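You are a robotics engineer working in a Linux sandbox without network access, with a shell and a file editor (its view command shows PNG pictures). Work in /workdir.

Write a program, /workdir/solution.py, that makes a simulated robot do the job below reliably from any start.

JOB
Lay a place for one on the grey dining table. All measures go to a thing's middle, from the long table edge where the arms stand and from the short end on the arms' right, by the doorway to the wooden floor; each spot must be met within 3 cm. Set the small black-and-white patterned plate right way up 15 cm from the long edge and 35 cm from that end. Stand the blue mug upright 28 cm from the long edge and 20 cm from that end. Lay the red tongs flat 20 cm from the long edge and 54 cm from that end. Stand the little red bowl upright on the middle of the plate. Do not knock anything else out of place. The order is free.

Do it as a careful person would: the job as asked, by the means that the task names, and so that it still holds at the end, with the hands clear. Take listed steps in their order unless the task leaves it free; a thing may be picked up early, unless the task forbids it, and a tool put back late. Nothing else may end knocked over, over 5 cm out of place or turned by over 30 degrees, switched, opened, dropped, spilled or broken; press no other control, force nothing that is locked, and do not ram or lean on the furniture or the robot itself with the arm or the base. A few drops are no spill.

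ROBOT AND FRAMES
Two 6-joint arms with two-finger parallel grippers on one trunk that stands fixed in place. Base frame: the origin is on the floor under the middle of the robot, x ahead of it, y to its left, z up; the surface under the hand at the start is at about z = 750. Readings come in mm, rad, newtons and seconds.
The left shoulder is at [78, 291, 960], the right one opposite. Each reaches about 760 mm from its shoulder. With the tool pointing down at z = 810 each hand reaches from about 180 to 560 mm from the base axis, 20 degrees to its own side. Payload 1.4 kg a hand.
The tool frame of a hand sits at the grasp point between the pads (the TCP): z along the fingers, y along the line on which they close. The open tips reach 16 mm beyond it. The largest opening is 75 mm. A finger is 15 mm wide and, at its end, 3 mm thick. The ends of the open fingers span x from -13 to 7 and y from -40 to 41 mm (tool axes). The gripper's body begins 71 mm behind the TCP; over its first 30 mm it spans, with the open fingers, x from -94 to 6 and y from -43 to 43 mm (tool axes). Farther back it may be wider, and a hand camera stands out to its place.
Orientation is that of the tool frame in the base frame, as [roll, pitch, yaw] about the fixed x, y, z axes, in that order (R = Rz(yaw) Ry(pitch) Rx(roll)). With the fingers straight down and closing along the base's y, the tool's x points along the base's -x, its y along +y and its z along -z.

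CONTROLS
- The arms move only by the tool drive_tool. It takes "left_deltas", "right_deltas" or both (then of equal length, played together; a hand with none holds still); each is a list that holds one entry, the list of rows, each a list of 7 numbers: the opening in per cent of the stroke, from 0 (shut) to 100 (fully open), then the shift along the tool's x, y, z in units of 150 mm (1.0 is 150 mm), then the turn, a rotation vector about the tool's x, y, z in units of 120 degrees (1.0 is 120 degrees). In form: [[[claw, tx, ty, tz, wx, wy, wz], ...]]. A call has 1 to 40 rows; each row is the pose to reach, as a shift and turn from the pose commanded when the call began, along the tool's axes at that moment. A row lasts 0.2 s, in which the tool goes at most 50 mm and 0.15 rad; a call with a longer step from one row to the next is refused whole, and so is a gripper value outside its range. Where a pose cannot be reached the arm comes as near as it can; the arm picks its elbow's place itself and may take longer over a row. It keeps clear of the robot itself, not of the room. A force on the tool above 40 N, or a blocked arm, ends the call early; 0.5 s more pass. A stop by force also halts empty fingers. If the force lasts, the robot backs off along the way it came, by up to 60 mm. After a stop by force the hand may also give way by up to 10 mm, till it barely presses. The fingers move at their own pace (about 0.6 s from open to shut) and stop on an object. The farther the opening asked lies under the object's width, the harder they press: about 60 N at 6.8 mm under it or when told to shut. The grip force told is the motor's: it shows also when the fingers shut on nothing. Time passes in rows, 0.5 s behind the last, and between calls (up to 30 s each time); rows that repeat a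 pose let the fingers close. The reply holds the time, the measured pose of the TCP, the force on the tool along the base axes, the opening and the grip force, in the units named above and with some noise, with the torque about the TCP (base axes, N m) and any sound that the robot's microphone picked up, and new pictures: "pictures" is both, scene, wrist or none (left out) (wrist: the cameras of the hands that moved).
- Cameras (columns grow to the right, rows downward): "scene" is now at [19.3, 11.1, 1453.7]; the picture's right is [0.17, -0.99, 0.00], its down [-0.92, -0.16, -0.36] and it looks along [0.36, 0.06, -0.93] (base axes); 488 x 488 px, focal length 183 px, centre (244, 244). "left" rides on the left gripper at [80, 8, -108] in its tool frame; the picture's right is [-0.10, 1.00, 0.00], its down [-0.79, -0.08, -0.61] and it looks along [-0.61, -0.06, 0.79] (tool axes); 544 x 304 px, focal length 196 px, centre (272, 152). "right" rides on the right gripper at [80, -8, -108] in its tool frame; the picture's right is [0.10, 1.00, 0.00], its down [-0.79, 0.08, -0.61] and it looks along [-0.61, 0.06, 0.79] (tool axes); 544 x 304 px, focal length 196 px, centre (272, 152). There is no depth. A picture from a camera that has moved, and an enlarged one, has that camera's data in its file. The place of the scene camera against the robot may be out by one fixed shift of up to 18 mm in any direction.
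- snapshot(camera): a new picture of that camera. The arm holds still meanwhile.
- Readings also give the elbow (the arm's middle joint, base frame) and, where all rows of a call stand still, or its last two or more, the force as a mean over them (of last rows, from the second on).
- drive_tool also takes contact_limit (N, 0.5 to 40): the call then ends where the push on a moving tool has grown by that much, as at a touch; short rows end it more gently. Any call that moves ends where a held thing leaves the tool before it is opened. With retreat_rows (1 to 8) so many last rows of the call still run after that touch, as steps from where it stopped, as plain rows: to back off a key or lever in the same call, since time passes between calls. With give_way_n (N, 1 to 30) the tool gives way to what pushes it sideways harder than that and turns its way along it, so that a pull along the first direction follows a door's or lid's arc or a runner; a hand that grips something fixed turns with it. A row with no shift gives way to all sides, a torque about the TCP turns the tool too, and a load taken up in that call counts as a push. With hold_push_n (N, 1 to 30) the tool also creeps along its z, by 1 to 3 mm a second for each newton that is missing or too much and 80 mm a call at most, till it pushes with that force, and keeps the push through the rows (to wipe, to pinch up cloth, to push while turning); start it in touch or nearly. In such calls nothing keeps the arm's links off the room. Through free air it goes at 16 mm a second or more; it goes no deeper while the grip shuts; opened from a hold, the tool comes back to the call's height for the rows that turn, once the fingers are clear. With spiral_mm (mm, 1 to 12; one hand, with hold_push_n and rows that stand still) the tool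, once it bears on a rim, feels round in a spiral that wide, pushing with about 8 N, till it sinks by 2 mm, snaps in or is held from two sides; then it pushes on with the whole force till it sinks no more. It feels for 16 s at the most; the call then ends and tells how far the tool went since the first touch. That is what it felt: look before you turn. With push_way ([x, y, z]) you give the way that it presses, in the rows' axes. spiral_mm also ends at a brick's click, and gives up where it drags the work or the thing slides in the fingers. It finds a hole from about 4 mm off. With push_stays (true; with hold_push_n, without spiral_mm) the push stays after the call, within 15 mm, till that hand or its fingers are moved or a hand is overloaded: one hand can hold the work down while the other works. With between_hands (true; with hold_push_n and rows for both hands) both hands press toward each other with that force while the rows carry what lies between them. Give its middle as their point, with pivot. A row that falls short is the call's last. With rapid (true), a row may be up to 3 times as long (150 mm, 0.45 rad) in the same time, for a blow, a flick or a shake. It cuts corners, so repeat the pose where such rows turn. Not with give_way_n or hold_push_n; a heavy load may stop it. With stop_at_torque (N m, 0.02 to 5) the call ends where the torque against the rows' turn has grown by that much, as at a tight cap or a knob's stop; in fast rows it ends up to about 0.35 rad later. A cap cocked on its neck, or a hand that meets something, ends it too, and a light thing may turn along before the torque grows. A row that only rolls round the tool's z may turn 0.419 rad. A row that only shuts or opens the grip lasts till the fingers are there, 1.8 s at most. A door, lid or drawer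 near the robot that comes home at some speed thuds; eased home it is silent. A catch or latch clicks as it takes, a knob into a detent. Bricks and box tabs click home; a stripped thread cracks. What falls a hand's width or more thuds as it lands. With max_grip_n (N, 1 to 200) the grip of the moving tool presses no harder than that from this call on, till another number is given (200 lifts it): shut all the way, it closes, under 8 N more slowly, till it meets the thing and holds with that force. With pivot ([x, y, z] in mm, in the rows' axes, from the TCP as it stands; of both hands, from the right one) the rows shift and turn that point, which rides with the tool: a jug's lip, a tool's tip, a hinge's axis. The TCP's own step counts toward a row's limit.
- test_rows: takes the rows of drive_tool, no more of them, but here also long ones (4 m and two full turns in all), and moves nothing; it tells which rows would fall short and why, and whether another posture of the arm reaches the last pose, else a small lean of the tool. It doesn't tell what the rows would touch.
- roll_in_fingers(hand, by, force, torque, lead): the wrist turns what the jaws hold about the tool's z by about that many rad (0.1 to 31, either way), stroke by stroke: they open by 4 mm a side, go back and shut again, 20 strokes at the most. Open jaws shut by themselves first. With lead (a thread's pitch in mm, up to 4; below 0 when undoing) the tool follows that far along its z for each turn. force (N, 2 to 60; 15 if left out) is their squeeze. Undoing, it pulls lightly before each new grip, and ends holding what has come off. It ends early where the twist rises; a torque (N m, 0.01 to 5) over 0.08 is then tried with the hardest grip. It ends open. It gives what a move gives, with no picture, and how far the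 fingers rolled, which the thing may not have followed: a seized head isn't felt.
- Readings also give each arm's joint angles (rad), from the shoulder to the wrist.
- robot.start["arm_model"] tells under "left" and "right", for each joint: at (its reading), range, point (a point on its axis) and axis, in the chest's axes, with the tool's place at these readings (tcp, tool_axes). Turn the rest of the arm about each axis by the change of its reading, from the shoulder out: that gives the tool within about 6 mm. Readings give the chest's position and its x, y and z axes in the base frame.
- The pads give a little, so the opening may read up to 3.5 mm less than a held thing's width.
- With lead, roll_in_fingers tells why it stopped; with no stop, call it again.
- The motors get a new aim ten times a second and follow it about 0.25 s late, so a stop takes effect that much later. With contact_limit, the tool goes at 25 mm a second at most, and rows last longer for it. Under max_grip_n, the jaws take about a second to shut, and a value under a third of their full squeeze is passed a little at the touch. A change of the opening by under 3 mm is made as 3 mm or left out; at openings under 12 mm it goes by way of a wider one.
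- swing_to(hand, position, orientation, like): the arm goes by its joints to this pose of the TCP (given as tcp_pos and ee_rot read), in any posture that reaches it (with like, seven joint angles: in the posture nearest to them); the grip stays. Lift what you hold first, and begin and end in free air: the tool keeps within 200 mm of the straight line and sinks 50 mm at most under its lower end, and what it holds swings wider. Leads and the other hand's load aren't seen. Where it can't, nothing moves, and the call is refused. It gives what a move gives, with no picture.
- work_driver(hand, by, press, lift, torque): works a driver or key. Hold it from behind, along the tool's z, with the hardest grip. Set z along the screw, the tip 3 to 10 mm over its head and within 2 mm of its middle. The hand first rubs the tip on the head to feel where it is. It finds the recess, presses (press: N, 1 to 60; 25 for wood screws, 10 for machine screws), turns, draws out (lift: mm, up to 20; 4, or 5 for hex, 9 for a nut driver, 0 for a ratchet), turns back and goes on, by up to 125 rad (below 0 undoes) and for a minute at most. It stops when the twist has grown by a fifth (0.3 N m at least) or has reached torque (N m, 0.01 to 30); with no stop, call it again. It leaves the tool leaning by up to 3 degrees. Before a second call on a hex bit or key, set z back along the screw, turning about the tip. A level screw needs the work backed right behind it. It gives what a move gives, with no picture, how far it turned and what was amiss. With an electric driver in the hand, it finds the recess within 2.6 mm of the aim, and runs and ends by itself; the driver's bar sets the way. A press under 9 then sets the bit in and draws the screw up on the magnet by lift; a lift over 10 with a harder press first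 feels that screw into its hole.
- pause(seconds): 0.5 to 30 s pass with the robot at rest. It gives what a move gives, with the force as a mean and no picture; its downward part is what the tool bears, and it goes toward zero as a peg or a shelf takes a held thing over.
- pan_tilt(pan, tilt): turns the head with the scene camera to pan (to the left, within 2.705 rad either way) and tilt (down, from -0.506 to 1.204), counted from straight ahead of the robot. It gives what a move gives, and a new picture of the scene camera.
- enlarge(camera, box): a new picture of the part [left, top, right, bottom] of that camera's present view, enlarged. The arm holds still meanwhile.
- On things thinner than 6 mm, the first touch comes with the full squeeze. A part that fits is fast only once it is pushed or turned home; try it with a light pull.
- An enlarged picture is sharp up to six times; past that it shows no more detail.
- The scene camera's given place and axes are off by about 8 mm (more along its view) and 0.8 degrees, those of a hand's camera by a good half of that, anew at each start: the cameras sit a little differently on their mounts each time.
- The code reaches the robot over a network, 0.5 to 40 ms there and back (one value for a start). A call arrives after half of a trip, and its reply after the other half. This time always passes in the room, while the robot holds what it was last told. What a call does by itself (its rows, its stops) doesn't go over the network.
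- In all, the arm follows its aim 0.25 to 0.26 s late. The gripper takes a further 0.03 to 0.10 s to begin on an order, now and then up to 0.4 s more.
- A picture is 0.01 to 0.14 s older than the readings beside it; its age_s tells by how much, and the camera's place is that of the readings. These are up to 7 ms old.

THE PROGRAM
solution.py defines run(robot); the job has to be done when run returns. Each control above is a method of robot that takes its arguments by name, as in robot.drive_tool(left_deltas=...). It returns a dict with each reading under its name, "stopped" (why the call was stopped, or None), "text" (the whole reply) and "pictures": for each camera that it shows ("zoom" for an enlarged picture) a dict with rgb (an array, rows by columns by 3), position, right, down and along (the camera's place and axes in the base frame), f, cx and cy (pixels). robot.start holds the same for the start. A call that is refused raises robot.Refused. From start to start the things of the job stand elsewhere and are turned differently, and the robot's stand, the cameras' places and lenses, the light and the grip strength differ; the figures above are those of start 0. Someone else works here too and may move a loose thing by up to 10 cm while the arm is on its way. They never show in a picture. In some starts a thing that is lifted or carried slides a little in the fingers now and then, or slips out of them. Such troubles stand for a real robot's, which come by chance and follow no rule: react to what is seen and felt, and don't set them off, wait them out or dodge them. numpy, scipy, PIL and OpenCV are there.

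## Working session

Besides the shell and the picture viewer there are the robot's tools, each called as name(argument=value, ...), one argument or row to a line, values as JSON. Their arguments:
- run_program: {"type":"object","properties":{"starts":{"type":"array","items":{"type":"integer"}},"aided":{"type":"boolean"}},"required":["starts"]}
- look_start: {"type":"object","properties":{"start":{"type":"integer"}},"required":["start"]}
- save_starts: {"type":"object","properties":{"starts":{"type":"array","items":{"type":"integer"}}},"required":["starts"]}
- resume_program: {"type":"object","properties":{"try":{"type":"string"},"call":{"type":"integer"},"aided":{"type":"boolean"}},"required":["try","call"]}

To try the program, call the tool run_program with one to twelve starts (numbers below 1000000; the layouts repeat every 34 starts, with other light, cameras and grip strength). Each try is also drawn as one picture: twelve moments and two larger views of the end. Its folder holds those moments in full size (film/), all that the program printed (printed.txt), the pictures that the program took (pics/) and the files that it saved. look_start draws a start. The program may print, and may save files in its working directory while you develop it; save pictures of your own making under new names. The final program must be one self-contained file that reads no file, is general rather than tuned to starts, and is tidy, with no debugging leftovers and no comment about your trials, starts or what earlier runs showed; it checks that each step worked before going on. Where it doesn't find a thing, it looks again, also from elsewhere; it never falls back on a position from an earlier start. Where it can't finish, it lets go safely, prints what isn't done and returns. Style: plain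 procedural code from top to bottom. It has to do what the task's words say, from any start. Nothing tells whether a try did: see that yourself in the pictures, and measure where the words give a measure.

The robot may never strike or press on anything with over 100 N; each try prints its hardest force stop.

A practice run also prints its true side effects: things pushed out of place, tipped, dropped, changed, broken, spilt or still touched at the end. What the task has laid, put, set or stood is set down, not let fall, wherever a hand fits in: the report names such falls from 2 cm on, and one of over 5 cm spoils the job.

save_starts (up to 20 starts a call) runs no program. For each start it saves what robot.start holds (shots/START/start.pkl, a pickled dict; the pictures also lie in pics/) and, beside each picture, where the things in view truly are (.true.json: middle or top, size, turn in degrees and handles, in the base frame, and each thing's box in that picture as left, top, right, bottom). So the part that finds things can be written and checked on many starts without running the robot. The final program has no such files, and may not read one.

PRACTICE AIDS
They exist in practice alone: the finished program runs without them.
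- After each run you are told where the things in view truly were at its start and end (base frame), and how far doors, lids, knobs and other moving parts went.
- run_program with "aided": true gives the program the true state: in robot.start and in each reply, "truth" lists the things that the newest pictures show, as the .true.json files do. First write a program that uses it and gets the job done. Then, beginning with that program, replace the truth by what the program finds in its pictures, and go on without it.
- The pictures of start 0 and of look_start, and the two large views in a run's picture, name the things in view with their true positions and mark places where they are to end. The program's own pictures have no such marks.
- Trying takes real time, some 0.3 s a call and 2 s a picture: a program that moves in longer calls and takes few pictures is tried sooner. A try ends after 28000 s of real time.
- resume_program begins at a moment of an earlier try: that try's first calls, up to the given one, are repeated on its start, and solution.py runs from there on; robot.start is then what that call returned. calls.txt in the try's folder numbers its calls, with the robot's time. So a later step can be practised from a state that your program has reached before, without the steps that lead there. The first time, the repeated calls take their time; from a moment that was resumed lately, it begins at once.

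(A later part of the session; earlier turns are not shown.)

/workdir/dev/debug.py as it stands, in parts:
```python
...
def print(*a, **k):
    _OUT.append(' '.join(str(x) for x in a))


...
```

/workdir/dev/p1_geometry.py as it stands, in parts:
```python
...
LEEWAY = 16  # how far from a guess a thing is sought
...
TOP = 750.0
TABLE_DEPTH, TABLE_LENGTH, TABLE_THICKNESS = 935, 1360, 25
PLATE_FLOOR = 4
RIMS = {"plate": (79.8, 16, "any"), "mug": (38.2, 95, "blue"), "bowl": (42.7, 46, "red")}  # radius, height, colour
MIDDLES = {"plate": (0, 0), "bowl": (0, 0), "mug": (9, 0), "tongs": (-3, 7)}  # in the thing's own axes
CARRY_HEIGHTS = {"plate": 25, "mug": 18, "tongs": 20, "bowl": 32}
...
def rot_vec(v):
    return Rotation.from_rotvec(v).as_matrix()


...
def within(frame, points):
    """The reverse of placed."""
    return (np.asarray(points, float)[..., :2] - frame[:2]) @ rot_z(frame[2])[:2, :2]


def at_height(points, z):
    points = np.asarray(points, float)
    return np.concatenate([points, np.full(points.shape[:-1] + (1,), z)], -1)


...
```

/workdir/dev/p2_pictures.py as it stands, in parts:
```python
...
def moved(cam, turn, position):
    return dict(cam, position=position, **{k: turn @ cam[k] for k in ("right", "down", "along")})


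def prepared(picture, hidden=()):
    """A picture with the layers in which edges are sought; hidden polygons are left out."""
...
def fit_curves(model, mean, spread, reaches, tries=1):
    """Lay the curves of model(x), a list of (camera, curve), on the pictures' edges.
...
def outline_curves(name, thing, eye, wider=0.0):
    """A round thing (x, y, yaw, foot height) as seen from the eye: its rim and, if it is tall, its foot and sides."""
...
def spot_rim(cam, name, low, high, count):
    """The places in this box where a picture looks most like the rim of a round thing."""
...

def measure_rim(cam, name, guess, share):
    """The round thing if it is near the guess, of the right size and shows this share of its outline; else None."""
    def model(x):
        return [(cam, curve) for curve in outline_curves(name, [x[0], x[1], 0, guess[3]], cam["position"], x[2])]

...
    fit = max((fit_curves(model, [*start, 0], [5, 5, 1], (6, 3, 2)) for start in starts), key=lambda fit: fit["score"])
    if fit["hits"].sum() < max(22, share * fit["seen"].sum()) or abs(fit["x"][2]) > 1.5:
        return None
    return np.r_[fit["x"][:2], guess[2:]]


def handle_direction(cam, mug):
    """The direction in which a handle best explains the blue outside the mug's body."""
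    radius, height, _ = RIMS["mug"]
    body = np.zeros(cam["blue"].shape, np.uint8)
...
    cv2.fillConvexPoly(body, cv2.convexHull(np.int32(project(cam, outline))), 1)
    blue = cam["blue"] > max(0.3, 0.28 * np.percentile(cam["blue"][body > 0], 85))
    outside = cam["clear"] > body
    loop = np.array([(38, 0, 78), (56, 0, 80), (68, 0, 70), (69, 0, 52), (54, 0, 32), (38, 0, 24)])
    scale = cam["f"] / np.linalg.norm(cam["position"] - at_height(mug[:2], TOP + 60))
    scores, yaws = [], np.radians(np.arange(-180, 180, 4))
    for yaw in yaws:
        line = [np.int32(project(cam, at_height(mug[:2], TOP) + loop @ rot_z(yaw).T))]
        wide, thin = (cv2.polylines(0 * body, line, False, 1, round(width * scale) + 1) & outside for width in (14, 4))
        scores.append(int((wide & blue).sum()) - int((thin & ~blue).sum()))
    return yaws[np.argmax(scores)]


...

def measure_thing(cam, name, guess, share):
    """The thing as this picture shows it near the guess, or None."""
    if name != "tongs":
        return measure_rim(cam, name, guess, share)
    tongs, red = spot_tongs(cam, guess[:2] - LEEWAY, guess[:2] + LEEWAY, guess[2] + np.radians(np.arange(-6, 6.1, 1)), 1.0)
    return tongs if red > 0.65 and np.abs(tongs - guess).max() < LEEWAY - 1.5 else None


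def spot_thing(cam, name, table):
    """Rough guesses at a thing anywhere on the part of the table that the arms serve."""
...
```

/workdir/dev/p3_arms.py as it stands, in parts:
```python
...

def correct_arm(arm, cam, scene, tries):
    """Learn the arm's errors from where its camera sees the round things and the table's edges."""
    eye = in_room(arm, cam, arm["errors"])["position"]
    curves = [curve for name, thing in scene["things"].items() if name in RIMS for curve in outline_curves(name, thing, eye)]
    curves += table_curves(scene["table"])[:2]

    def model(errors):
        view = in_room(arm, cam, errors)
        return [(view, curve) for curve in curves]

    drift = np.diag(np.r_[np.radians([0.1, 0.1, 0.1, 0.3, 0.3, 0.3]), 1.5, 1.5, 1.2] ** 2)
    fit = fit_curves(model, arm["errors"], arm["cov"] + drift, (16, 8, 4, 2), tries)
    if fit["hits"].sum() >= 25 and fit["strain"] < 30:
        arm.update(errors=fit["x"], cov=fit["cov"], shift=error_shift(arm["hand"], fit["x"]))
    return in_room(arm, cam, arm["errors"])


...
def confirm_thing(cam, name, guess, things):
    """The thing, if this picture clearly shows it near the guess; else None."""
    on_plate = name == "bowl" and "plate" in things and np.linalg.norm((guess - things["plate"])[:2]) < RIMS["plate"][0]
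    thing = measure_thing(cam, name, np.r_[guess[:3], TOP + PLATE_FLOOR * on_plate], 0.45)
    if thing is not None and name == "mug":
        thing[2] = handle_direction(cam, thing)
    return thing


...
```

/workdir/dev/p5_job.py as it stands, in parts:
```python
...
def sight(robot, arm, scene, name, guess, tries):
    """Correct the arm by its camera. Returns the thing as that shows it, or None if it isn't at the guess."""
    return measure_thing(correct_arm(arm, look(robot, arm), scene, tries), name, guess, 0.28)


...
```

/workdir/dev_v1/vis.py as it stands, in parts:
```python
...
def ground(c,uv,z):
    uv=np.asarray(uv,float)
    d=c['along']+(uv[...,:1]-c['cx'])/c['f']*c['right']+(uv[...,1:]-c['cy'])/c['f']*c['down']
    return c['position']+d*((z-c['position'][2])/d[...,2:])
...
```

View /workdir/pics/a.png

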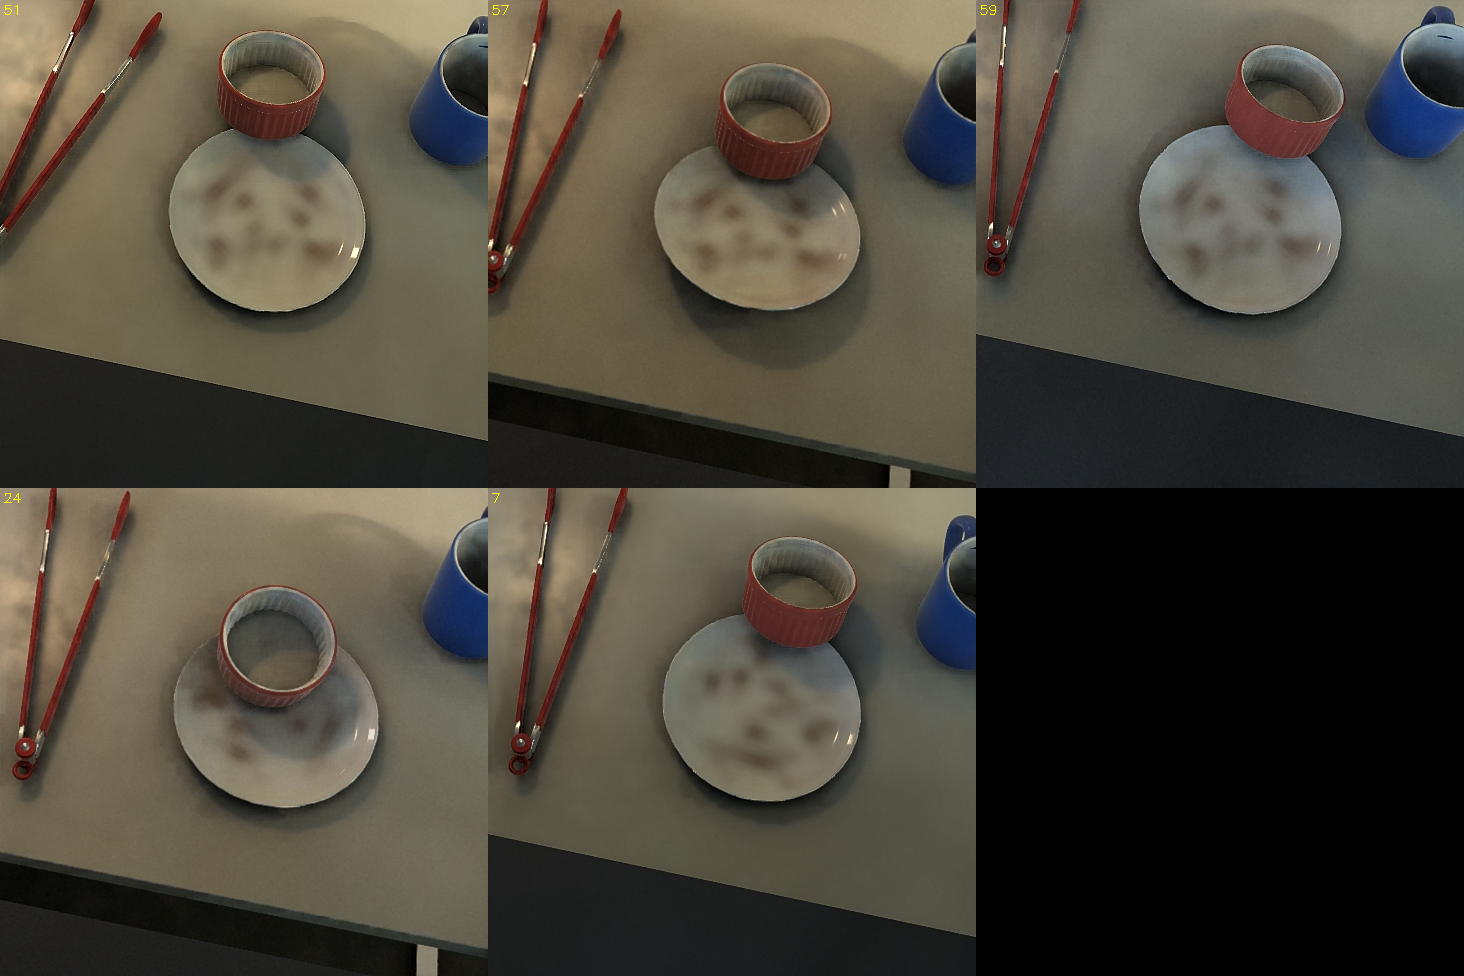

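```bash
cd /workdir; python - <<'E'
p='/workdir/dev/p2_pictures.py'; s=open(p).read()
a=s.index('def measure_rim('); b=s.index('def handle_direction(')
s=s[:a]+'''def measure_rim(cam, name, guess, share):
    """The round thing if it is near the guess, of the right size and shows this share of its outline; else None.

    A bowl that has slipped onto the plate's rim stands tilted and may tilt the plate. A tilted thing
    is given as the upright one whose rim has the same middle, so that its foot is off the ground.
    """
    def upright(x):
        return np.array([x[0], x[1], guess[2], guess[3] + FOOT_RADIUS * np.hypot(x[3], x[4])])

    def model(x):
        tilt, rim = rot_vec([x[3], x[4], 0]), at_height(x[:2], upright(x)[3] + RIMS[name][1])
        view = moved(cam, tilt, rim + tilt @ (cam["position"] - rim))
        return [(view, curve) for curve in outline_curves(name, upright(x), view["position"], x[2])]

    def best_fit(tilt, reaches, tries):
        fits = [fit_curves(model, [*start, 0, 0, 0], [5, 5, 1, tilt, tilt], reaches, tries) for start in starts]
        fit = max(fits, key=lambda fit: fit["score"])
        return fit["x"], (abs(fit["x"][2]) < 1.5) * fit["hits"].sum() / max(fit["seen"].sum(), 22 / share)

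    starts = guess[:2], spot_rim(cam, name, guess[:2] - LEEWAY, guess[:2] + LEEWAY, 1)[0]
    x, shown = best_fit(1e-6, (6, 3, 2), 1)
    if shown < 0.55 and name != "mug":
        tilted, shown_tilted = best_fit(0.15, (12, 6, 3, 2), 4)
        x, shown = (tilted, shown_tilted - 0.12) if shown_tilted - 0.12 > shown else (x, shown)
    STAT.append((shown, x))
    return upright(x) if shown >= share else None


'''+s[b:]
a=s.index('def measure_thing('); b=s.index('    tongs, red = ')
s=s[:a]+'''def measure_thing(cam, name, guess, things, share):
    """The thing as this picture shows it near the guess, or None."""
    on_plate = name == "bowl" and "plate" in things and np.linalg.norm((guess - things["plate"])[:2]) < RIMS["plate"][0]
    if name != "tongs":
        return measure_rim(cam, name, np.r_[guess[:3], TOP + PLATE_FLOOR * on_plate], share)
'''+s[b:]+'STAT = []\n'
open(p,'w').write(s)
p='/workdir/dev/p1_geometry.py'; s=open(p).read()
s=s.replace("PLATE_FLOOR = 4\n","PLATE_FLOOR = 4\nFOOT_RADIUS = 42  # of the bowl and of the plate\n")
open(p,'w').write(s)
p='/workdir/dev/p3_arms.py'; s=open(p).read()
s=s.replace('''    on_plate = name == "bowl" and "plate" in things and np.linalg.norm((guess - things["plate"])[:2]) < RIMS["plate"][0]
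    thing = measure_thing(cam, name, np.r_[guess[:3], TOP + PLATE_FLOOR * on_plate], 0.45)''','''    thing = measure_thing(cam, name, guess, things, 0.45)''')
s=s.replace('''    curves = [curve for name, thing in scene["things"].items() if name in RIMS for curve in outline_curves(name, thing, eye)]
''','''    curves = [curve for name, thing in scene["things"].items() if name in RIMS and stands_level(thing)
              for curve in outline_curves(name, thing, eye)]
''')
s=s.replace('''def correct_arm(''','''def stands_level(thing):
    return thing[3] < TOP + PLATE_FLOOR + 1


def correct_arm(''')
open(p,'w').write(s)
p='/workdir/dev/p5_job.py'; s=open(p).read()
s=s.replace("scene, tries), name, guess, 0.28)",'scene, tries), name, guess, scene["things"], 0.28)')
open(p,'w').write(s)
E
cat > dev/t1.py <<'E'
exec(open('/workdir/dev/lib.py').read())
def prep(c):
    p=prepared(c); p['clear']=c['clear']; return p
np.set_printoptions(precision=2)
TRUE={51:((319,-43),(428,-29)),57:((371,-43),(459,-43)),59:((318,-97),(417,-120)),24:((368,-42),(412,-34)),7:((326,-33),(422,-48))}
for s,i in ((51,69),(57,90),(59,58),(24,97),(7,58)):
    L=pickle.load(open(f'/workdir/runs/015_start{s}/log.pkl','rb')); sv=[l for l in L[:i] if l['tag']=='survey'][-1]
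    c=prep(L[i]['cam']); t0=time.time(); pl=measure_thing(c,'plate',sv['things']['plate'],{},0.45); print(s,'plate',pl,STAT[-1])
    ov=[prep(l['cam']) for l in L[i:] if l['tag']=='head' and l['cam']['f']<400][0]
    for g in spot_thing(ov,'bowl',sv['table'])[:2]:
        b=measure_thing(c,'bowl',g,{'plate':pl},0.45); print('   ',g[:2],b,STAT[-1],None if b is None else (b-pl)[:2],np.diff(TRUE[s],axis=0)[0],round(time.time()-t0,1))
E
python dev/t1.py | cut -c1-200
cat > dev/t2.py <<'E'
exec(open('/workdir/dev/lib.py').read())
def prep(c):
    p=prepared(c); p['clear']=c['clear']; return p
for name in ('bowl','plate'):
  R=[]
  for f in sorted(glob.glob('/workdir/runs/014_start*')):
    L=pickle.load(open(f+'/log.pkl','rb')); sv=[l for l in L if l['tag']=='survey']; tb=sv[0]['table']; th=sv[0]['things']
    for i in range(3,8):
        c=prep(L[i]['cam'])
        for k,g in enumerate(spot_thing(c,name,tb)):
            if np.linalg.norm(g[:2]-th[name][:2])<30: continue
            measure_rim(c,name,g,0.45); h,x=STAT[-1]
            R.append((h,i,*within(tb,x[:2]),*x[2:]))
  R=np.array(R); np.set_printoptions(precision=2); print(name,'false',R[np.argsort(-R[:,0])][:4])
E
python dev/t2.py
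```

```text
51 plate [301.29 -48.08  -0.63 750.  ] (np.float64(0.8), array([301.29, -48.08,   0.13,   0.  ,  -0.  ]))
    [424.24 -32.03] [415.19 -33.03   0.   760.61] (np.float64(0.7204255319148937), array([415.19, -33.03,   0.07,   0.04,  -0.25])) [113.9   15.05] [109  14] 0.2
    [694.24 503.97] None (np.float64(0.0), array([694.24, 503.97,   0.  ,   0.  ,   0.  ])) None [109  14] 0.3
57 plate [377.02 -46.73   0.   757.92] (np.float64(0.68), array([377.02, -46.73,   0.11,  -0.02,  -0.19]))
    [474.14 -48.3 ] [468.3  -46.64   0.   757.58] (np.float64(0.6459574468085106), array([468.3 , -46.64,   0.05,  -0.02,  -0.18])) [91.28  0.1 ] [88  0] 0.2
    [742.14 511.7 ] None (np.float64(0.0), array([742.14, 511.7 ,   0.  ,   0.  ,   0.  ])) None [88  0] 0.3
59 plate [319.21 -96.26  -0.52 750.  ] (np.float64(0.6875), array([319.21, -96.26,   0.37,   0.  ,  -0.  ]))
    [ 435.19 -126.77] [ 423.97 -121.72    0.    762.04] (np.float64(0.6353191489361703), array([ 423.97, -121.72,    0.18,   -0.09,   -0.27])) [104.75 -25.46] [ 99 -23] 0.1
    [831.19 425.23] None (np.float64(0.0), array([831.19, 425.23,   0.  ,   0.  ,   0.  ])) None [ 99 -23] 0.2
24 plate [368.48 -45.54  -0.31 750.  ] (np.float64(0.725), array([368.48, -45.54,   0.45,   0.  ,   0.  ]))
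    [769.41 502.44] None (np.float64(0.0), array([769.41, 502.44,   0.  ,   0.  ,   0.  ])) None [44  8] 0.1
    [857.41 476.44] None (np.float64(0.0), array([857.41, 476.44,   0.  ,   0.  ,   0.  ])) None [44  8] 0.2
7 plate [317.41 -28.36  -0.   750.  ] (np.float64(0.7375), array([317.41, -28.36,  -0.4 ,  -0.  ,   0.  ]))
    [429.95 -45.74] [418.5  -43.83   0.   763.29] (np.float64(0.7842553191489362), array([418.5 , -43.83,  -0.17,  -0.03,  -0.32])) [101.08 -15.47] [ 96 -15] 0.1
    [719.95 506.26] None (np.float64(0.0), array([719.95, 506.26,   0.  ,   0.  ,   0.  ])) None [ 96 -15] 0.2
bowl false [[  0.21   6.   176.26  17.19   0.03   0.13   0.08]
 [  0.18   3.   272.51 698.89   0.     0.    -0.  ]
 [  0.17   3.   270.88 707.71  -0.03   0.     0.  ]
 [  0.17   3.   180.06 677.65  -0.04   0.     0.  ]]
plate false [[  0.86   3.   258.59 491.08   0.15   0.     0.  ]
 [  0.82   4.   256.48 490.74  -0.07   0.01   0.01]
 [  0.77   4.   259.34 491.79   0.16   0.02  -0.  ]
 [  0.76   4.   259.8  485.69  -0.3    0.01  -0.  ]]
```

```bash
cd /workdir; cat mk.sh; wc -l dev/p*.py; cat dev/p1_geometry.py dev/p2_pictures.py
```

```text
#!/bin/bash
cd /workdir; cat dev/p1_geometry.py dev/p2_pictures.py dev/p3_arms.py dev/p4_plans.py dev/p5_job.py > final.py
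if [ "$1" = final ]; then cp final.py solution.py; else cat final.py dev/debug.py $1 > solution.py; fi
python -m py_compile solution.py; wc -l solution.py
  159 dev/p1_geometry.py
  285 dev/p2_pictures.py
  286 dev/p3_arms.py
  294 dev/p4_plans.py
  128 dev/p5_job.py
 1152 total
"""Lay a place for one: plate, red bowl on the plate, blue mug and red tongs.

The head camera measures the table and the things on it. The hand cameras correct
the arms' readings and check each grip. One thing is moved at a time, and the table
is looked at anew after every move. Lengths are in mm, angles in rad.
"""
from itertools import combinations

import cv2
import numpy as np
from scipy.spatial.transform import Rotation

# The job: distances from the long edge and from the right-hand end.
SPOTS = {"plate": (150, 350), "mug": (280, 200), "tongs": (200, 540)}
ORDER = ("plate", "tongs", "mug", "bowl")
GOOD_ENOUGH = 12  # a thing farther than this from its spot is moved
STILL_GOOD = 20  # the same, once it has been in place or was set there twice
MOST_MOVES = 20
LEAST_GAP = 7  # kept between the arm or its load and everything else
LEEWAY = 16  # how far from a guess a thing is sought

# The table and the things.
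TOP = 750.0
TABLE_DEPTH, TABLE_LENGTH, TABLE_THICKNESS = 935, 1360, 25
PLATE_FLOOR = 4
FOOT_RADIUS = 42  # of the bowl and of the plate
RIMS = {"plate": (79.8, 16, "any"), "mug": (38.2, 95, "blue"), "bowl": (42.7, 46, "red")}  # radius, height, colour
MIDDLES = {"plate": (0, 0), "bowl": (0, 0), "mug": (9, 0), "tongs": (-3, 7)}  # in the thing's own axes
CARRY_HEIGHTS = {"plate": 25, "mug": 18, "tongs": 20, "bowl": 32}
HELD_GAPS = {"plate": (1.5, 10), "mug": (2.5, 16), "tongs": (8, 25), "bowl": (2.5, 16)}  # what the fingers read on it
WEIGHTS = {"plate": 2.0, "mug": 2.5, "tongs": 1.0, "bowl": 1.6}  # N
WORK_AREA = np.array([(150, -480, TOP), (150, 600, TOP), (800, -480, TOP)])

# The robot.
HANDS = ("left", "right")
SHOULDERS = {"left": np.array([60.0, 300, 960]), "right": np.array([60.0, -300, 960])}
JOINTS_LOW = np.array([-2.5, -1.48, 0.45, -1.48, -1.48, -2.0])
JOINTS_HIGH = np.array([2.5, 2.0, 3.0, 1.48, 1.48, 2.0])
JOINT_FRICTION = np.radians([0.2, 0.6, 0.45, 0.35, 0.4, 0.3])
JOINT_STIFFNESS = np.array([80, 80, 80, 10, 10, 10]) * 1000  # N mm per rad
RAISED = np.array([0, 0, 1.6, 1.45, 0, 0])
PARKED = {"left": RAISED + [0.7, 0, 0, 0, 0, 0], "right": RAISED - [0.4, 0, 0, 0, 0, 0]}
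HEAD_POSES = ((0.2, 1.05), (0.1, 0.95), (0.35, 1.15))  # pan, tilt
SHELF_LOW, SHELF_HIGH = np.array([-80, -420, 828]), np.array([158, 420, 895])  # the board that bears the arms
STROKE = 75.0
FINGER = np.array([(5, 0, 16), (5, 3, 16), (-11.5, 3, 16), (-11.5, 0, 16), (5, 6, -2), (-29, 2, -4), (5, 14, -25),
                   (5, 0, -25), (-46.5, 2, -25), (-62, 0, -45), (5, 22, -48), (5, 0, -60), (-62, 0, -60)])  # y from its pad
HAND_BALLS = np.array([(x, y, -86, 18) for x in (-78, -44, -10) for y in (-25, 25)]
                      + [(-44, 0, -125, 33), (-44, 0, -166, 33), (15, 0, -115, 14), (48, 0, -115, 14), (80, 0, -112, 26)])
UP = np.array([0.0, 0, 1])


# ---------------------------------------------------------------- geometry

def rot_x(a):
    return np.array([[1, 0, 0], [0, np.cos(a), -np.sin(a)], [0, np.sin(a), np.cos(a)]])


def rot_y(a):
    return np.array([[np.cos(a), 0, np.sin(a)], [0, 1, 0], [-np.sin(a), 0, np.cos(a)]])


def rot_z(a):
    return np.array([[np.cos(a), -np.sin(a), 0], [np.sin(a), np.cos(a), 0], [0, 0, 1]])


def rot_vec(v):
    return Rotation.from_rotvec(v).as_matrix()


def turn_of(axes):
    return Rotation.from_matrix(axes).as_rotvec()


def wrapped(a):
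    return (a + np.pi) % (2 * np.pi) - np.pi


def placed(frame, points):
    """Points (x, y) given in a flat frame (x, y, yaw), in the base frame."""
    return np.asarray(frame[:2]) + np.asarray(points, float) @ rot_z(frame[2])[:2, :2].T


def within(frame, points):
    """The reverse of placed."""
    return (np.asarray(points, float)[..., :2] - frame[:2]) @ rot_z(frame[2])[:2, :2]


def at_height(points, z):
    points = np.asarray(points, float)
    return np.concatenate([points, np.full(points.shape[:-1] + (1,), z)], -1)


def arm_frames(hand, q):
    """Place and axes of the elbow, the wrist's first joint and the tool."""
    axes = rot_z(q[0]) @ rot_y(q[1])
    elbow = SHOULDERS[hand] + rot_z(q[0]) @ [20, 0, 0] + axes @ [0, 0, 264]
    forearm = axes @ rot_y(q[2])
    wrist, wrist_axes = elbow + forearm @ [-60, 0, 245], forearm @ rot_y(q[3])
    tool_axes = wrist_axes @ rot_x(q[4]) @ rot_z(q[5])
    tool = wrist + wrist_axes @ [0, 0, 74] + tool_axes @ [44, 0, 166.3]
    return (elbow, forearm), (wrist, wrist_axes), (tool, tool_axes)


def forward(hand, q):
    return arm_frames(hand, q)[2]


def inverse(hand, point, axes):
    """Joint angles for a tool pose, or None if it is too far."""
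    w = point - axes @ [44, 0, 166.3] - SHOULDERS[hand]
    yaw = np.arctan2(w[1], w[0])
    m = rot_z(-yaw) @ axes
    pitch = np.arctan2(m[0, 2], m[2, 2]) % (2 * np.pi)
    out, up = np.hypot(w[0], w[1]) - 20 - 74 * np.sin(pitch), w[2] - 74 * np.cos(pitch)
    forearm = np.hypot(60, 245)
    cosine = (out ** 2 + up ** 2 - 264 ** 2 - forearm ** 2) / (2 * 264 * forearm)
    if abs(cosine) > 1:
        return None
    bend = np.arccos(cosine)
    shoulder = np.arctan2(out, up) - np.arctan2(forearm * np.sin(bend), 264 + forearm * cosine)
    elbow = bend + np.arctan2(60, 245)
    return np.array([yaw, shoulder, elbow, pitch - shoulder - elbow,
                     -np.arcsin(np.clip(m[1, 2], -1, 1)), np.arctan2(m[1, 0], m[1, 1])])


def tool_axes(heading, lean, roll=0.0):
    """Fingers pointing down, leant toward the heading, and rolled about themselves."""
    return rot_z(heading) @ rot_y(np.pi - lean) @ rot_z(roll)


def read_joints(reply, hand):
    j, sign = reply[hand + "_joint angles"], -1 if hand == "left" else 1
    return np.array([sign * j[0], j[1], j[3], j[4], sign * (j[5] - np.pi / 2), sign * j[6]])


def read_pose(reply, hand):
    return np.array(reply[hand + "_tcp_pos"], float), Rotation.from_euler("xyz", reply[hand + "_ee_rot"]).as_matrix()


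def error_shift(hand, errors):
    """An arm's errors are six joint offsets and the tool's shift in the raised posture."""
    return errors[6:9] + forward(hand, RAISED)[0] - forward(hand, RAISED + errors[:6])[0]


def true_pose(hand, q, errors):
    point, axes = forward(hand, q + errors[:6])
    return point + error_shift(hand, errors), axes


def joints_for(arm, point, axes, slack=0.0):
    """The joint readings at which the tool truly has this pose, or None."""
    q = inverse(arm["hand"], point - arm["shift"], axes)
    if q is None:
        return None
    q = q - arm["errors"][:6]
    return q if np.all(q > JOINTS_LOW - slack) and np.all(q < JOINTS_HIGH + slack) else None


# ---------------------------------------------------------------- pictures

def project(cam, points):
    v = np.asarray(points, float) - cam["position"]
    depth = np.maximum(v @ cam["along"], 1.0)
    return np.stack([cam["cx"] + cam["f"] * (v @ cam["right"]) / depth,
                     cam["cy"] + cam["f"] * (v @ cam["down"]) / depth], -1)


def sample(image, pixels):
    pixels = np.clip(pixels, -5000, 5000).astype(np.float32) - 0.5
    return cv2.remap(image, pixels[..., 0], pixels[..., 1], cv2.INTER_LINEAR)


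def moved(cam, turn, position):
    return dict(cam, position=position, **{k: turn @ cam[k] for k in ("right", "down", "along")})


def prepared(picture, hidden=()):
    """A picture with the layers in which edges are sought; hidden polygons are left out."""
    rgb = cv2.GaussianBlur(picture["rgb"].astype(np.float32), (0, 0), 0.8)
    logs = np.log(rgb + 12)
    clear = np.zeros(rgb.shape[:2], np.uint8)
    clear[3:-3, 3:-3] = 1
    for polygon in hidden:
        cv2.fillPoly(clear, [np.int32(polygon)], 0)
    pale = rgb[..., 2] / (np.percentile(rgb[..., 2], 70) + 10)
    r, g, b = np.moveaxis(logs - np.median(logs[pale >= np.percentile(pale, 65)], 0), -1, 0)
    return dict(picture, clear=clear, any=logs, dark=-logs.mean(2), pale=pale,
                red=np.maximum(r - g - np.maximum(g - b, 0), 0), blue=np.maximum(b - r, 0))


def arc(centre, radius, edge, count, facing=0.0, half=np.pi):
    """A curve is (points, tangents, edge). The edge names a layer, and whether it rises to the curve's right."""
    a = facing + half * np.linspace(-1, 1, 2 * count + 1)[1::2]
    outward = np.stack([np.cos(a), np.sin(a), 0 * a], 1)
    return centre + radius * outward, np.cross(UP, outward), edge


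def segment(a, b, edge, count):
    a, b = np.array(a, float), np.array(b, float)
    points = a + (b - a) * ((np.arange(count) + 0.5) / count)[:, None]
    return points, np.tile((b - a) / np.linalg.norm(b - a), (count, 1)), edge


def find_edges(cam, curve, reach):
    """For each point of a curve: the nearest strong edge, its normal, its weight, and whether it is in view."""
    points, tangents, edge = curve
    pixels = project(cam, points)
    along = project(cam, points + tangents) - pixels
    along /= np.linalg.norm(along, axis=1, keepdims=True) + 1e-9
    normal = along[:, ::-1] * [-1, 1]
    steps = np.arange(-reach - 1.5, reach + 1.6, 0.5)
    probes = pixels[:, None] + normal[:, None] * steps[:, None]
    values = sum(sample(cam[edge.strip("+-")], probes + d * along[:, None]) for d in (-1.5, 0, 1.5)) / 3
    rise = values[:, 4:] - values[:, :-4]
    rise = np.linalg.norm(rise, axis=-1) / 1.7 if edge == "any" else rise * (1 if edge[0] == "+" else -1)
    clear = sample(cam["clear"], probes)[:, 2:-2] > 0
    rise, steps, rows = rise * clear, steps[2:-2], np.arange(len(points))
    best = np.argmax(np.sqrt(np.maximum(rise, 0)) * np.exp(-0.25 * (steps / reach) ** 2), 1).clip(1, len(steps) - 2)
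    before, peak, after = (rise[rows, best + k] for k in (-1, 0, 1))
    offset = steps[best] + 0.5 * np.clip(0.5 * (before - after) / np.minimum(before - 2 * peak + after, -1e-6), -1, 1)
    found = (peak > 0.035) & (peak >= before) & (peak >= after) & clear[rows, best - 1] & clear[rows, best + 1]
    return pixels + normal * offset[:, None], normal, found * np.clip(peak / 0.12, 0, 1), clear[:, len(steps) // 2]


def fit_once(model, mean, root, reaches, u):
    def pixels_at(u):
        return np.concatenate([project(cam, curve[0]) for cam, curve in model(mean + root @ u)])

    for reach in reaches:
        found = [find_edges(cam, curve, reach) for cam, curve in model(mean + root @ u)]
        edges, normals, weights, seen = (np.concatenate(part) for part in zip(*found))
        normals = normals * (weights > 0)[:, None]
        pixels = pixels_at(u)
        misses = ((pixels - edges) * normals).sum(1)
        slopes = np.stack([((pixels_at(u + 1e-3 * e) - pixels) * normals).sum(1) * 1e3 for e in np.eye(len(u))], 1)
        step = np.zeros(len(u))
        for width in (1, 0.7, 0.5, 0.4, 0.4, 0.4):
            w = weights / (1 + ((misses + slopes @ step) / (reach * width)) ** 2) ** 2 / 4
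            stiffness = slopes.T @ (slopes * w[:, None]) + np.eye(len(u))
            step = -np.linalg.solve(stiffness, slopes.T @ (w * misses) + u)
        u = u + step
    hit = (weights > 0) & (abs(((pixels_at(u) - edges) * normals).sum(1)) < 1.2)
    starts = np.cumsum([0] + [len(part[0]) for part in found[:-1]])
    return {"x": mean + root @ u, "cov": root @ np.linalg.inv(stiffness) @ root.T, "strain": u @ u,
            "hits": np.add.reduceat(hit * 1, starts), "seen": np.add.reduceat(seen * 1, starts),
            "score": weights @ hit - u @ u / 2}


def fit_curves(model, mean, spread, reaches, tries=1):
    """Lay the curves of model(x), a list of (camera, curve), on the pictures' edges.

    x is expected at mean, with this spread (deviations or a covariance).
    """
    mean = np.array(mean, float)
    root = np.diag(spread) if np.ndim(spread) == 1 else np.linalg.cholesky(spread)
    starts = np.random.default_rng(0).normal(size=(tries, len(mean)))
    starts[0] = 0
    return max((fit_once(model, mean, root, reaches, u) for u in starts), key=lambda fit: fit["score"])


def from_above(cam, layer, grid, z):
    """A layer as it lies in the level plane at z, and where the camera sees that plane."""
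    pixels = project(cam, at_height(grid, z))
    clear = cv2.erode(sample(cam["clear"], pixels), np.ones((5, 5), np.uint8), borderValue=0)
    return sample(cam[layer], pixels), clear


def grid_over(low, high, step):
    return np.stack(np.meshgrid(np.arange(low[0], high[0], step), np.arange(low[1], high[1], step), indexing="ij"), -1)


def pattern_sum(image, offsets, weights):
    """At each cell, the weighted mean of the image over a pattern of offsets (in cells)."""
    half = int(np.abs(offsets).max()) + 2
    kernel = np.zeros((2 * half + 1, 2 * half + 1), np.float32)
    np.add.at(kernel, tuple(np.round(offsets + half).astype(int).T), weights / len(offsets))
    return cv2.filter2D(np.float32(image), -1, kernel, borderType=cv2.BORDER_CONSTANT)


def peaks_of(scores, grid, count):
    """The highest scores that lie well apart, with their places."""
    peaks = []
    for _ in range(count):
        best = np.unravel_index(np.argmax(scores), scores.shape)
        peaks.append((scores[best], grid[best]))
        scores = scores * (np.linalg.norm(grid - grid[best], axis=-1) > 40)
    return peaks


# ---------------------------------------------------------------- the table and the things

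def table_curves(table, near_z=TOP):
    """The right end, far edge, left end and near edge."""
    a, b, c, d = placed(table, [(0, 0), (TABLE_DEPTH, 0), (TABLE_DEPTH, TABLE_LENGTH), (0, TABLE_LENGTH)])
    return [segment([*p, z], [*q, z], "-pale", count)
            for p, q, z, count in ((a, b, TOP, 70), (b, c, TOP, 70), (c, d, TOP, 40), (d, a, near_z, 140))]


def strongest_line(cam, yaw, across, offsets, stretch):
    """The offset at which a line along one table axis best parts pale from dark, and how well."""
    points = np.zeros((len(offsets), len(stretch), 2))
    points[..., across], points[..., 1 - across] = offsets[:, None], stretch
    pale, clear = from_above(cam, "pale", placed((0, 0, yaw), points), TOP)
    drop = np.log((pale[:-4] + 0.15) / (pale[4:] + 0.15)) * clear[2:-2]
    scores = drop.clip(-0.5, 0.5).mean(1)
    return offsets[2 + np.argmax(scores)], scores.max()


def find_table(views):
    """The table's corner and yaw, and the head camera's error in tilt and height; None if unclear."""
    yaws = np.radians(np.arange(-15, 15.1, 0.5))
    far = [strongest_line(views[0], yaw, 0, np.arange(850, 1450, 4.0), np.arange(-200, 700, 10.0)) for yaw in yaws]
    best = np.argmax([score for _, score in far])
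    yaw, near = yaws[best], far[best][0] - TABLE_DEPTH
    right = max((strongest_line(views[0], yaw + d, 1, np.arange(-100, -700, -3.0), near + np.arange(100, 800, 10.0))
                 for d in np.radians(np.arange(-2, 2.1, 0.5))), key=lambda line: line[1])[0]

    def model(x):
        cams = [moved(cam, rot_vec([x[3], x[4], 0]), cam["position"] + x[5] * UP) for cam in views]
        return [(cam, curve) for cam in cams for curve in table_curves(x[:3], TOP - TABLE_THICKNESS)]

    fit = fit_curves(model, [*placed((0, 0, yaw), (near, right)), yaw, 0, 0, 0],
                     [20, 12, 0.015, 0.01, 0.01, 12], (16, 8, 4, 2), tries=8)
    right_hits, far_hits, _, near_hits = fit["hits"].reshape(-1, 4).sum(0)
    return fit["x"] if min(right_hits, far_hits, near_hits) >= 20 and fit["strain"] < 40 else None


def outline_curves(name, thing, eye, wider=0.0):
    """A round thing (x, y, yaw, foot height) as seen from the eye: its rim and, if it is tall, its foot and sides."""
    radius, height, colour = RIMS[name]
    rim, foot, radius = at_height(thing[:2], thing[3] + height), at_height(thing[:2], thing[3] + 2), radius + wider
    if name == "plate":
        return [arc(rim, radius, "any", 80)]
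    dx, dy = (eye - rim)[:2]
    facing, half = np.arctan2(dy, dx), np.arccos(radius / max(np.hypot(dx, dy), 1.1 * radius))
    sides = [(rot_z(facing + side * half)[:, 0], sign + colour) for side, sign in ((1, "+"), (-1, "-"))]
    return [arc(rim, radius, "+" + colour, 30, facing, half), arc(rim, radius, "any", 24, facing + np.pi, np.pi - half),
            arc(foot, radius - 0.4, "-" + colour, 24, facing, half),
            *(segment(rim + (radius + 1) * out - 8 * UP, foot + radius * out + 4 * UP, edge, 8) for out, edge in sides)]


def spot_rim(cam, name, low, high, count):
    """The places in this box where a picture looks most like the rim of a round thing."""
    radius, height, colour = RIMS[name]
    grid = grid_over(low - radius, high + radius, 2.0)
    layer, clear = from_above(cam, colour, grid, TOP + height)
    layer = cv2.GaussianBlur(layer if colour == "any" else np.maximum(layer, 0.2), (0, 0), 1.0)
    gx, gy = (g * clear[..., None] for g in np.gradient(np.atleast_3d(layer), axis=(0, 1)))
    power = (gx ** 2 + gy ** 2).mean(2)
    a = np.arange(240) * 2 * np.pi / 240
    ring = np.stack([np.cos(a), np.sin(a)], 1) * radius / 2
    if colour == "any":
        parts = ((gx ** 2 - gy ** 2).mean(2), np.cos(2 * a)), ((2 * gx * gy).mean(2), np.sin(2 * a))
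        scale = power + 0.012 ** 2
    else:
        parts = (gx[..., 0], np.cos(a)), (gy[..., 0], np.sin(a))
        scale = np.sqrt(power + 0.05 ** 2)
    scores = sum(pattern_sum(part / scale, ring, weights) for part, weights in parts)
    return [point for _, point in peaks_of(scores * np.all((grid >= low) & (grid <= high), -1), grid, count)]


def measure_rim(cam, name, guess, share):
    """The round thing if it is near the guess, of the right size and shows this share of its outline; else None.

    A bowl that has slipped onto the plate's rim stands tilted and may tilt the plate. A tilted thing
    is given as the upright one whose rim has the same middle, so that its foot is off the ground.
    """
    def upright(x):
        return np.array([x[0], x[1], guess[2], guess[3] + FOOT_RADIUS * np.hypot(x[3], x[4])])

    def model(x):
        tilt, rim = rot_vec([x[3], x[4], 0]), at_height(x[:2], upright(x)[3] + RIMS[name][1])
        view = moved(cam, tilt, rim + tilt @ (cam["position"] - rim))
        return [(view, curve) for curve in outline_curves(name, upright(x), view["position"], x[2])]

    def best_fit(tilt, reaches, tries):
        fits = [fit_curves(model, [*start, 0, 0, 0], [5, 5, 1, tilt, tilt], reaches, tries) for start in starts]
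        fit = max(fits, key=lambda fit: fit["score"])
        return fit["x"], (abs(fit["x"][2]) < 1.5) * fit["hits"].sum() / max(fit["seen"].sum(), 22 / share)

    starts = guess[:2], spot_rim(cam, name, guess[:2] - LEEWAY, guess[:2] + LEEWAY, 1)[0]
    x, shown = best_fit(1e-6, (6, 3, 2), 1)
    if shown < 0.55 and name != "mug":
        tilted, shown_tilted = best_fit(0.15, (12, 6, 3, 2), 4)
        x, shown = (tilted, shown_tilted - 0.12) if shown_tilted - 0.12 > shown else (x, shown)
    STAT.append((shown, x))
    return upright(x) if shown >= share else None


def handle_direction(cam, mug):
    """The direction in which a handle best explains the blue outside the mug's body."""
    radius, height, _ = RIMS["mug"]
    body = np.zeros(cam["blue"].shape, np.uint8)
    outline = np.vstack([arc(at_height(mug[:2], z), radius + 5, None, 40)[0] for z in (TOP, TOP + height)])
    cv2.fillConvexPoly(body, cv2.convexHull(np.int32(project(cam, outline))), 1)
    blue = cam["blue"] > max(0.3, 0.28 * np.percentile(cam["blue"][body > 0], 85))
    outside = cam["clear"] > body
    loop = np.array([(38, 0, 78), (56, 0, 80), (68, 0, 70), (69, 0, 52), (54, 0, 32), (38, 0, 24)])
    scale = cam["f"] / np.linalg.norm(cam["position"] - at_height(mug[:2], TOP + 60))
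    scores, yaws = [], np.radians(np.arange(-180, 180, 4))
    for yaw in yaws:
        line = [np.int32(project(cam, at_height(mug[:2], TOP) + loop @ rot_z(yaw).T))]
        wide, thin = (cv2.polylines(0 * body, line, False, 1, round(width * scale) + 1) & outside for width in (14, 4))
        scores.append(int((wide & blue).sum()) - int((thin & ~blue).sum()))
    return yaws[np.argmax(scores)]


def spot_tongs(cam, low, high, yaws, step):
    """The tongs (x, y, yaw, foot height) that best match a picture, and the share of their legs that shows red."""
    grid = grid_over(low - 150, high + 150, step)
    red, clear = from_above(cam, "red", grid, TOP + 15)
    disc = cv2.getStructuringElement(cv2.MORPH_ELLIPSE, (int(44 / step) | 1,) * 2)
    legs = np.clip(4 * step * cv2.morphologyEx(red, cv2.MORPH_TOPHAT, disc) - 0.4, 0, 1) * clear
    along = np.r_[-104:38:3.0, 82:134:3.0]  # from the hinge to the tips, without the steel parts
    pattern = np.vstack([np.stack([along, side * (20 + 0.107 * along)], 1) for side in (1, -1)])
    soft, inside = cv2.GaussianBlur(legs, (0, 0), 2.5 / step), np.all((grid >= low) & (grid <= high), -1)
    matches = [(*peaks_of(pattern_sum(soft, placed((0, 0, yaw), pattern) / step, 1.0) * inside, grid, 1)[0], yaw)
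               for yaw in yaws]
    _, point, yaw = max(matches, key=lambda match: match[0])
    cells = tuple(np.int32((placed((*point, yaw), pattern) - grid[0, 0]) / step).T)
    near_red = cv2.dilate(legs, np.ones((int(7 / step) | 1,) * 2, np.uint8))
    return np.array([*point, yaw, TOP]), near_red[cells].sum() / max(clear[cells].sum(), len(pattern) / 3)


def measure_thing(cam, name, guess, things, share):
    """The thing as this picture shows it near the guess, or None."""
    on_plate = name == "bowl" and "plate" in things and np.linalg.norm((guess - things["plate"])[:2]) < RIMS["plate"][0]
    if name != "tongs":
        return measure_rim(cam, name, np.r_[guess[:3], TOP + PLATE_FLOOR * on_plate], share)
    tongs, red = spot_tongs(cam, guess[:2] - LEEWAY, guess[:2] + LEEWAY, guess[2] + np.radians(np.arange(-6, 6.1, 1)), 1.0)
    return tongs if red > 0.65 and np.abs(tongs - guess).max() < LEEWAY - 1.5 else None


def spot_thing(cam, name, table):
    """Rough guesses at a thing anywhere on the part of the table that the arms serve."""
    corners = placed(table, [(0, 0), (700, 0), (700, 980), (0, 980)])
    low, high = corners.min(0), corners.max(0)
    if name == "tongs":
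        return [spot_tongs(cam, low, high, np.radians(np.arange(-180, 180, 4)), 2.5)[0]]
    return [np.array([*point, 0, TOP]) for point in spot_rim(cam, name, low, high, 4)]


STAT = []
```

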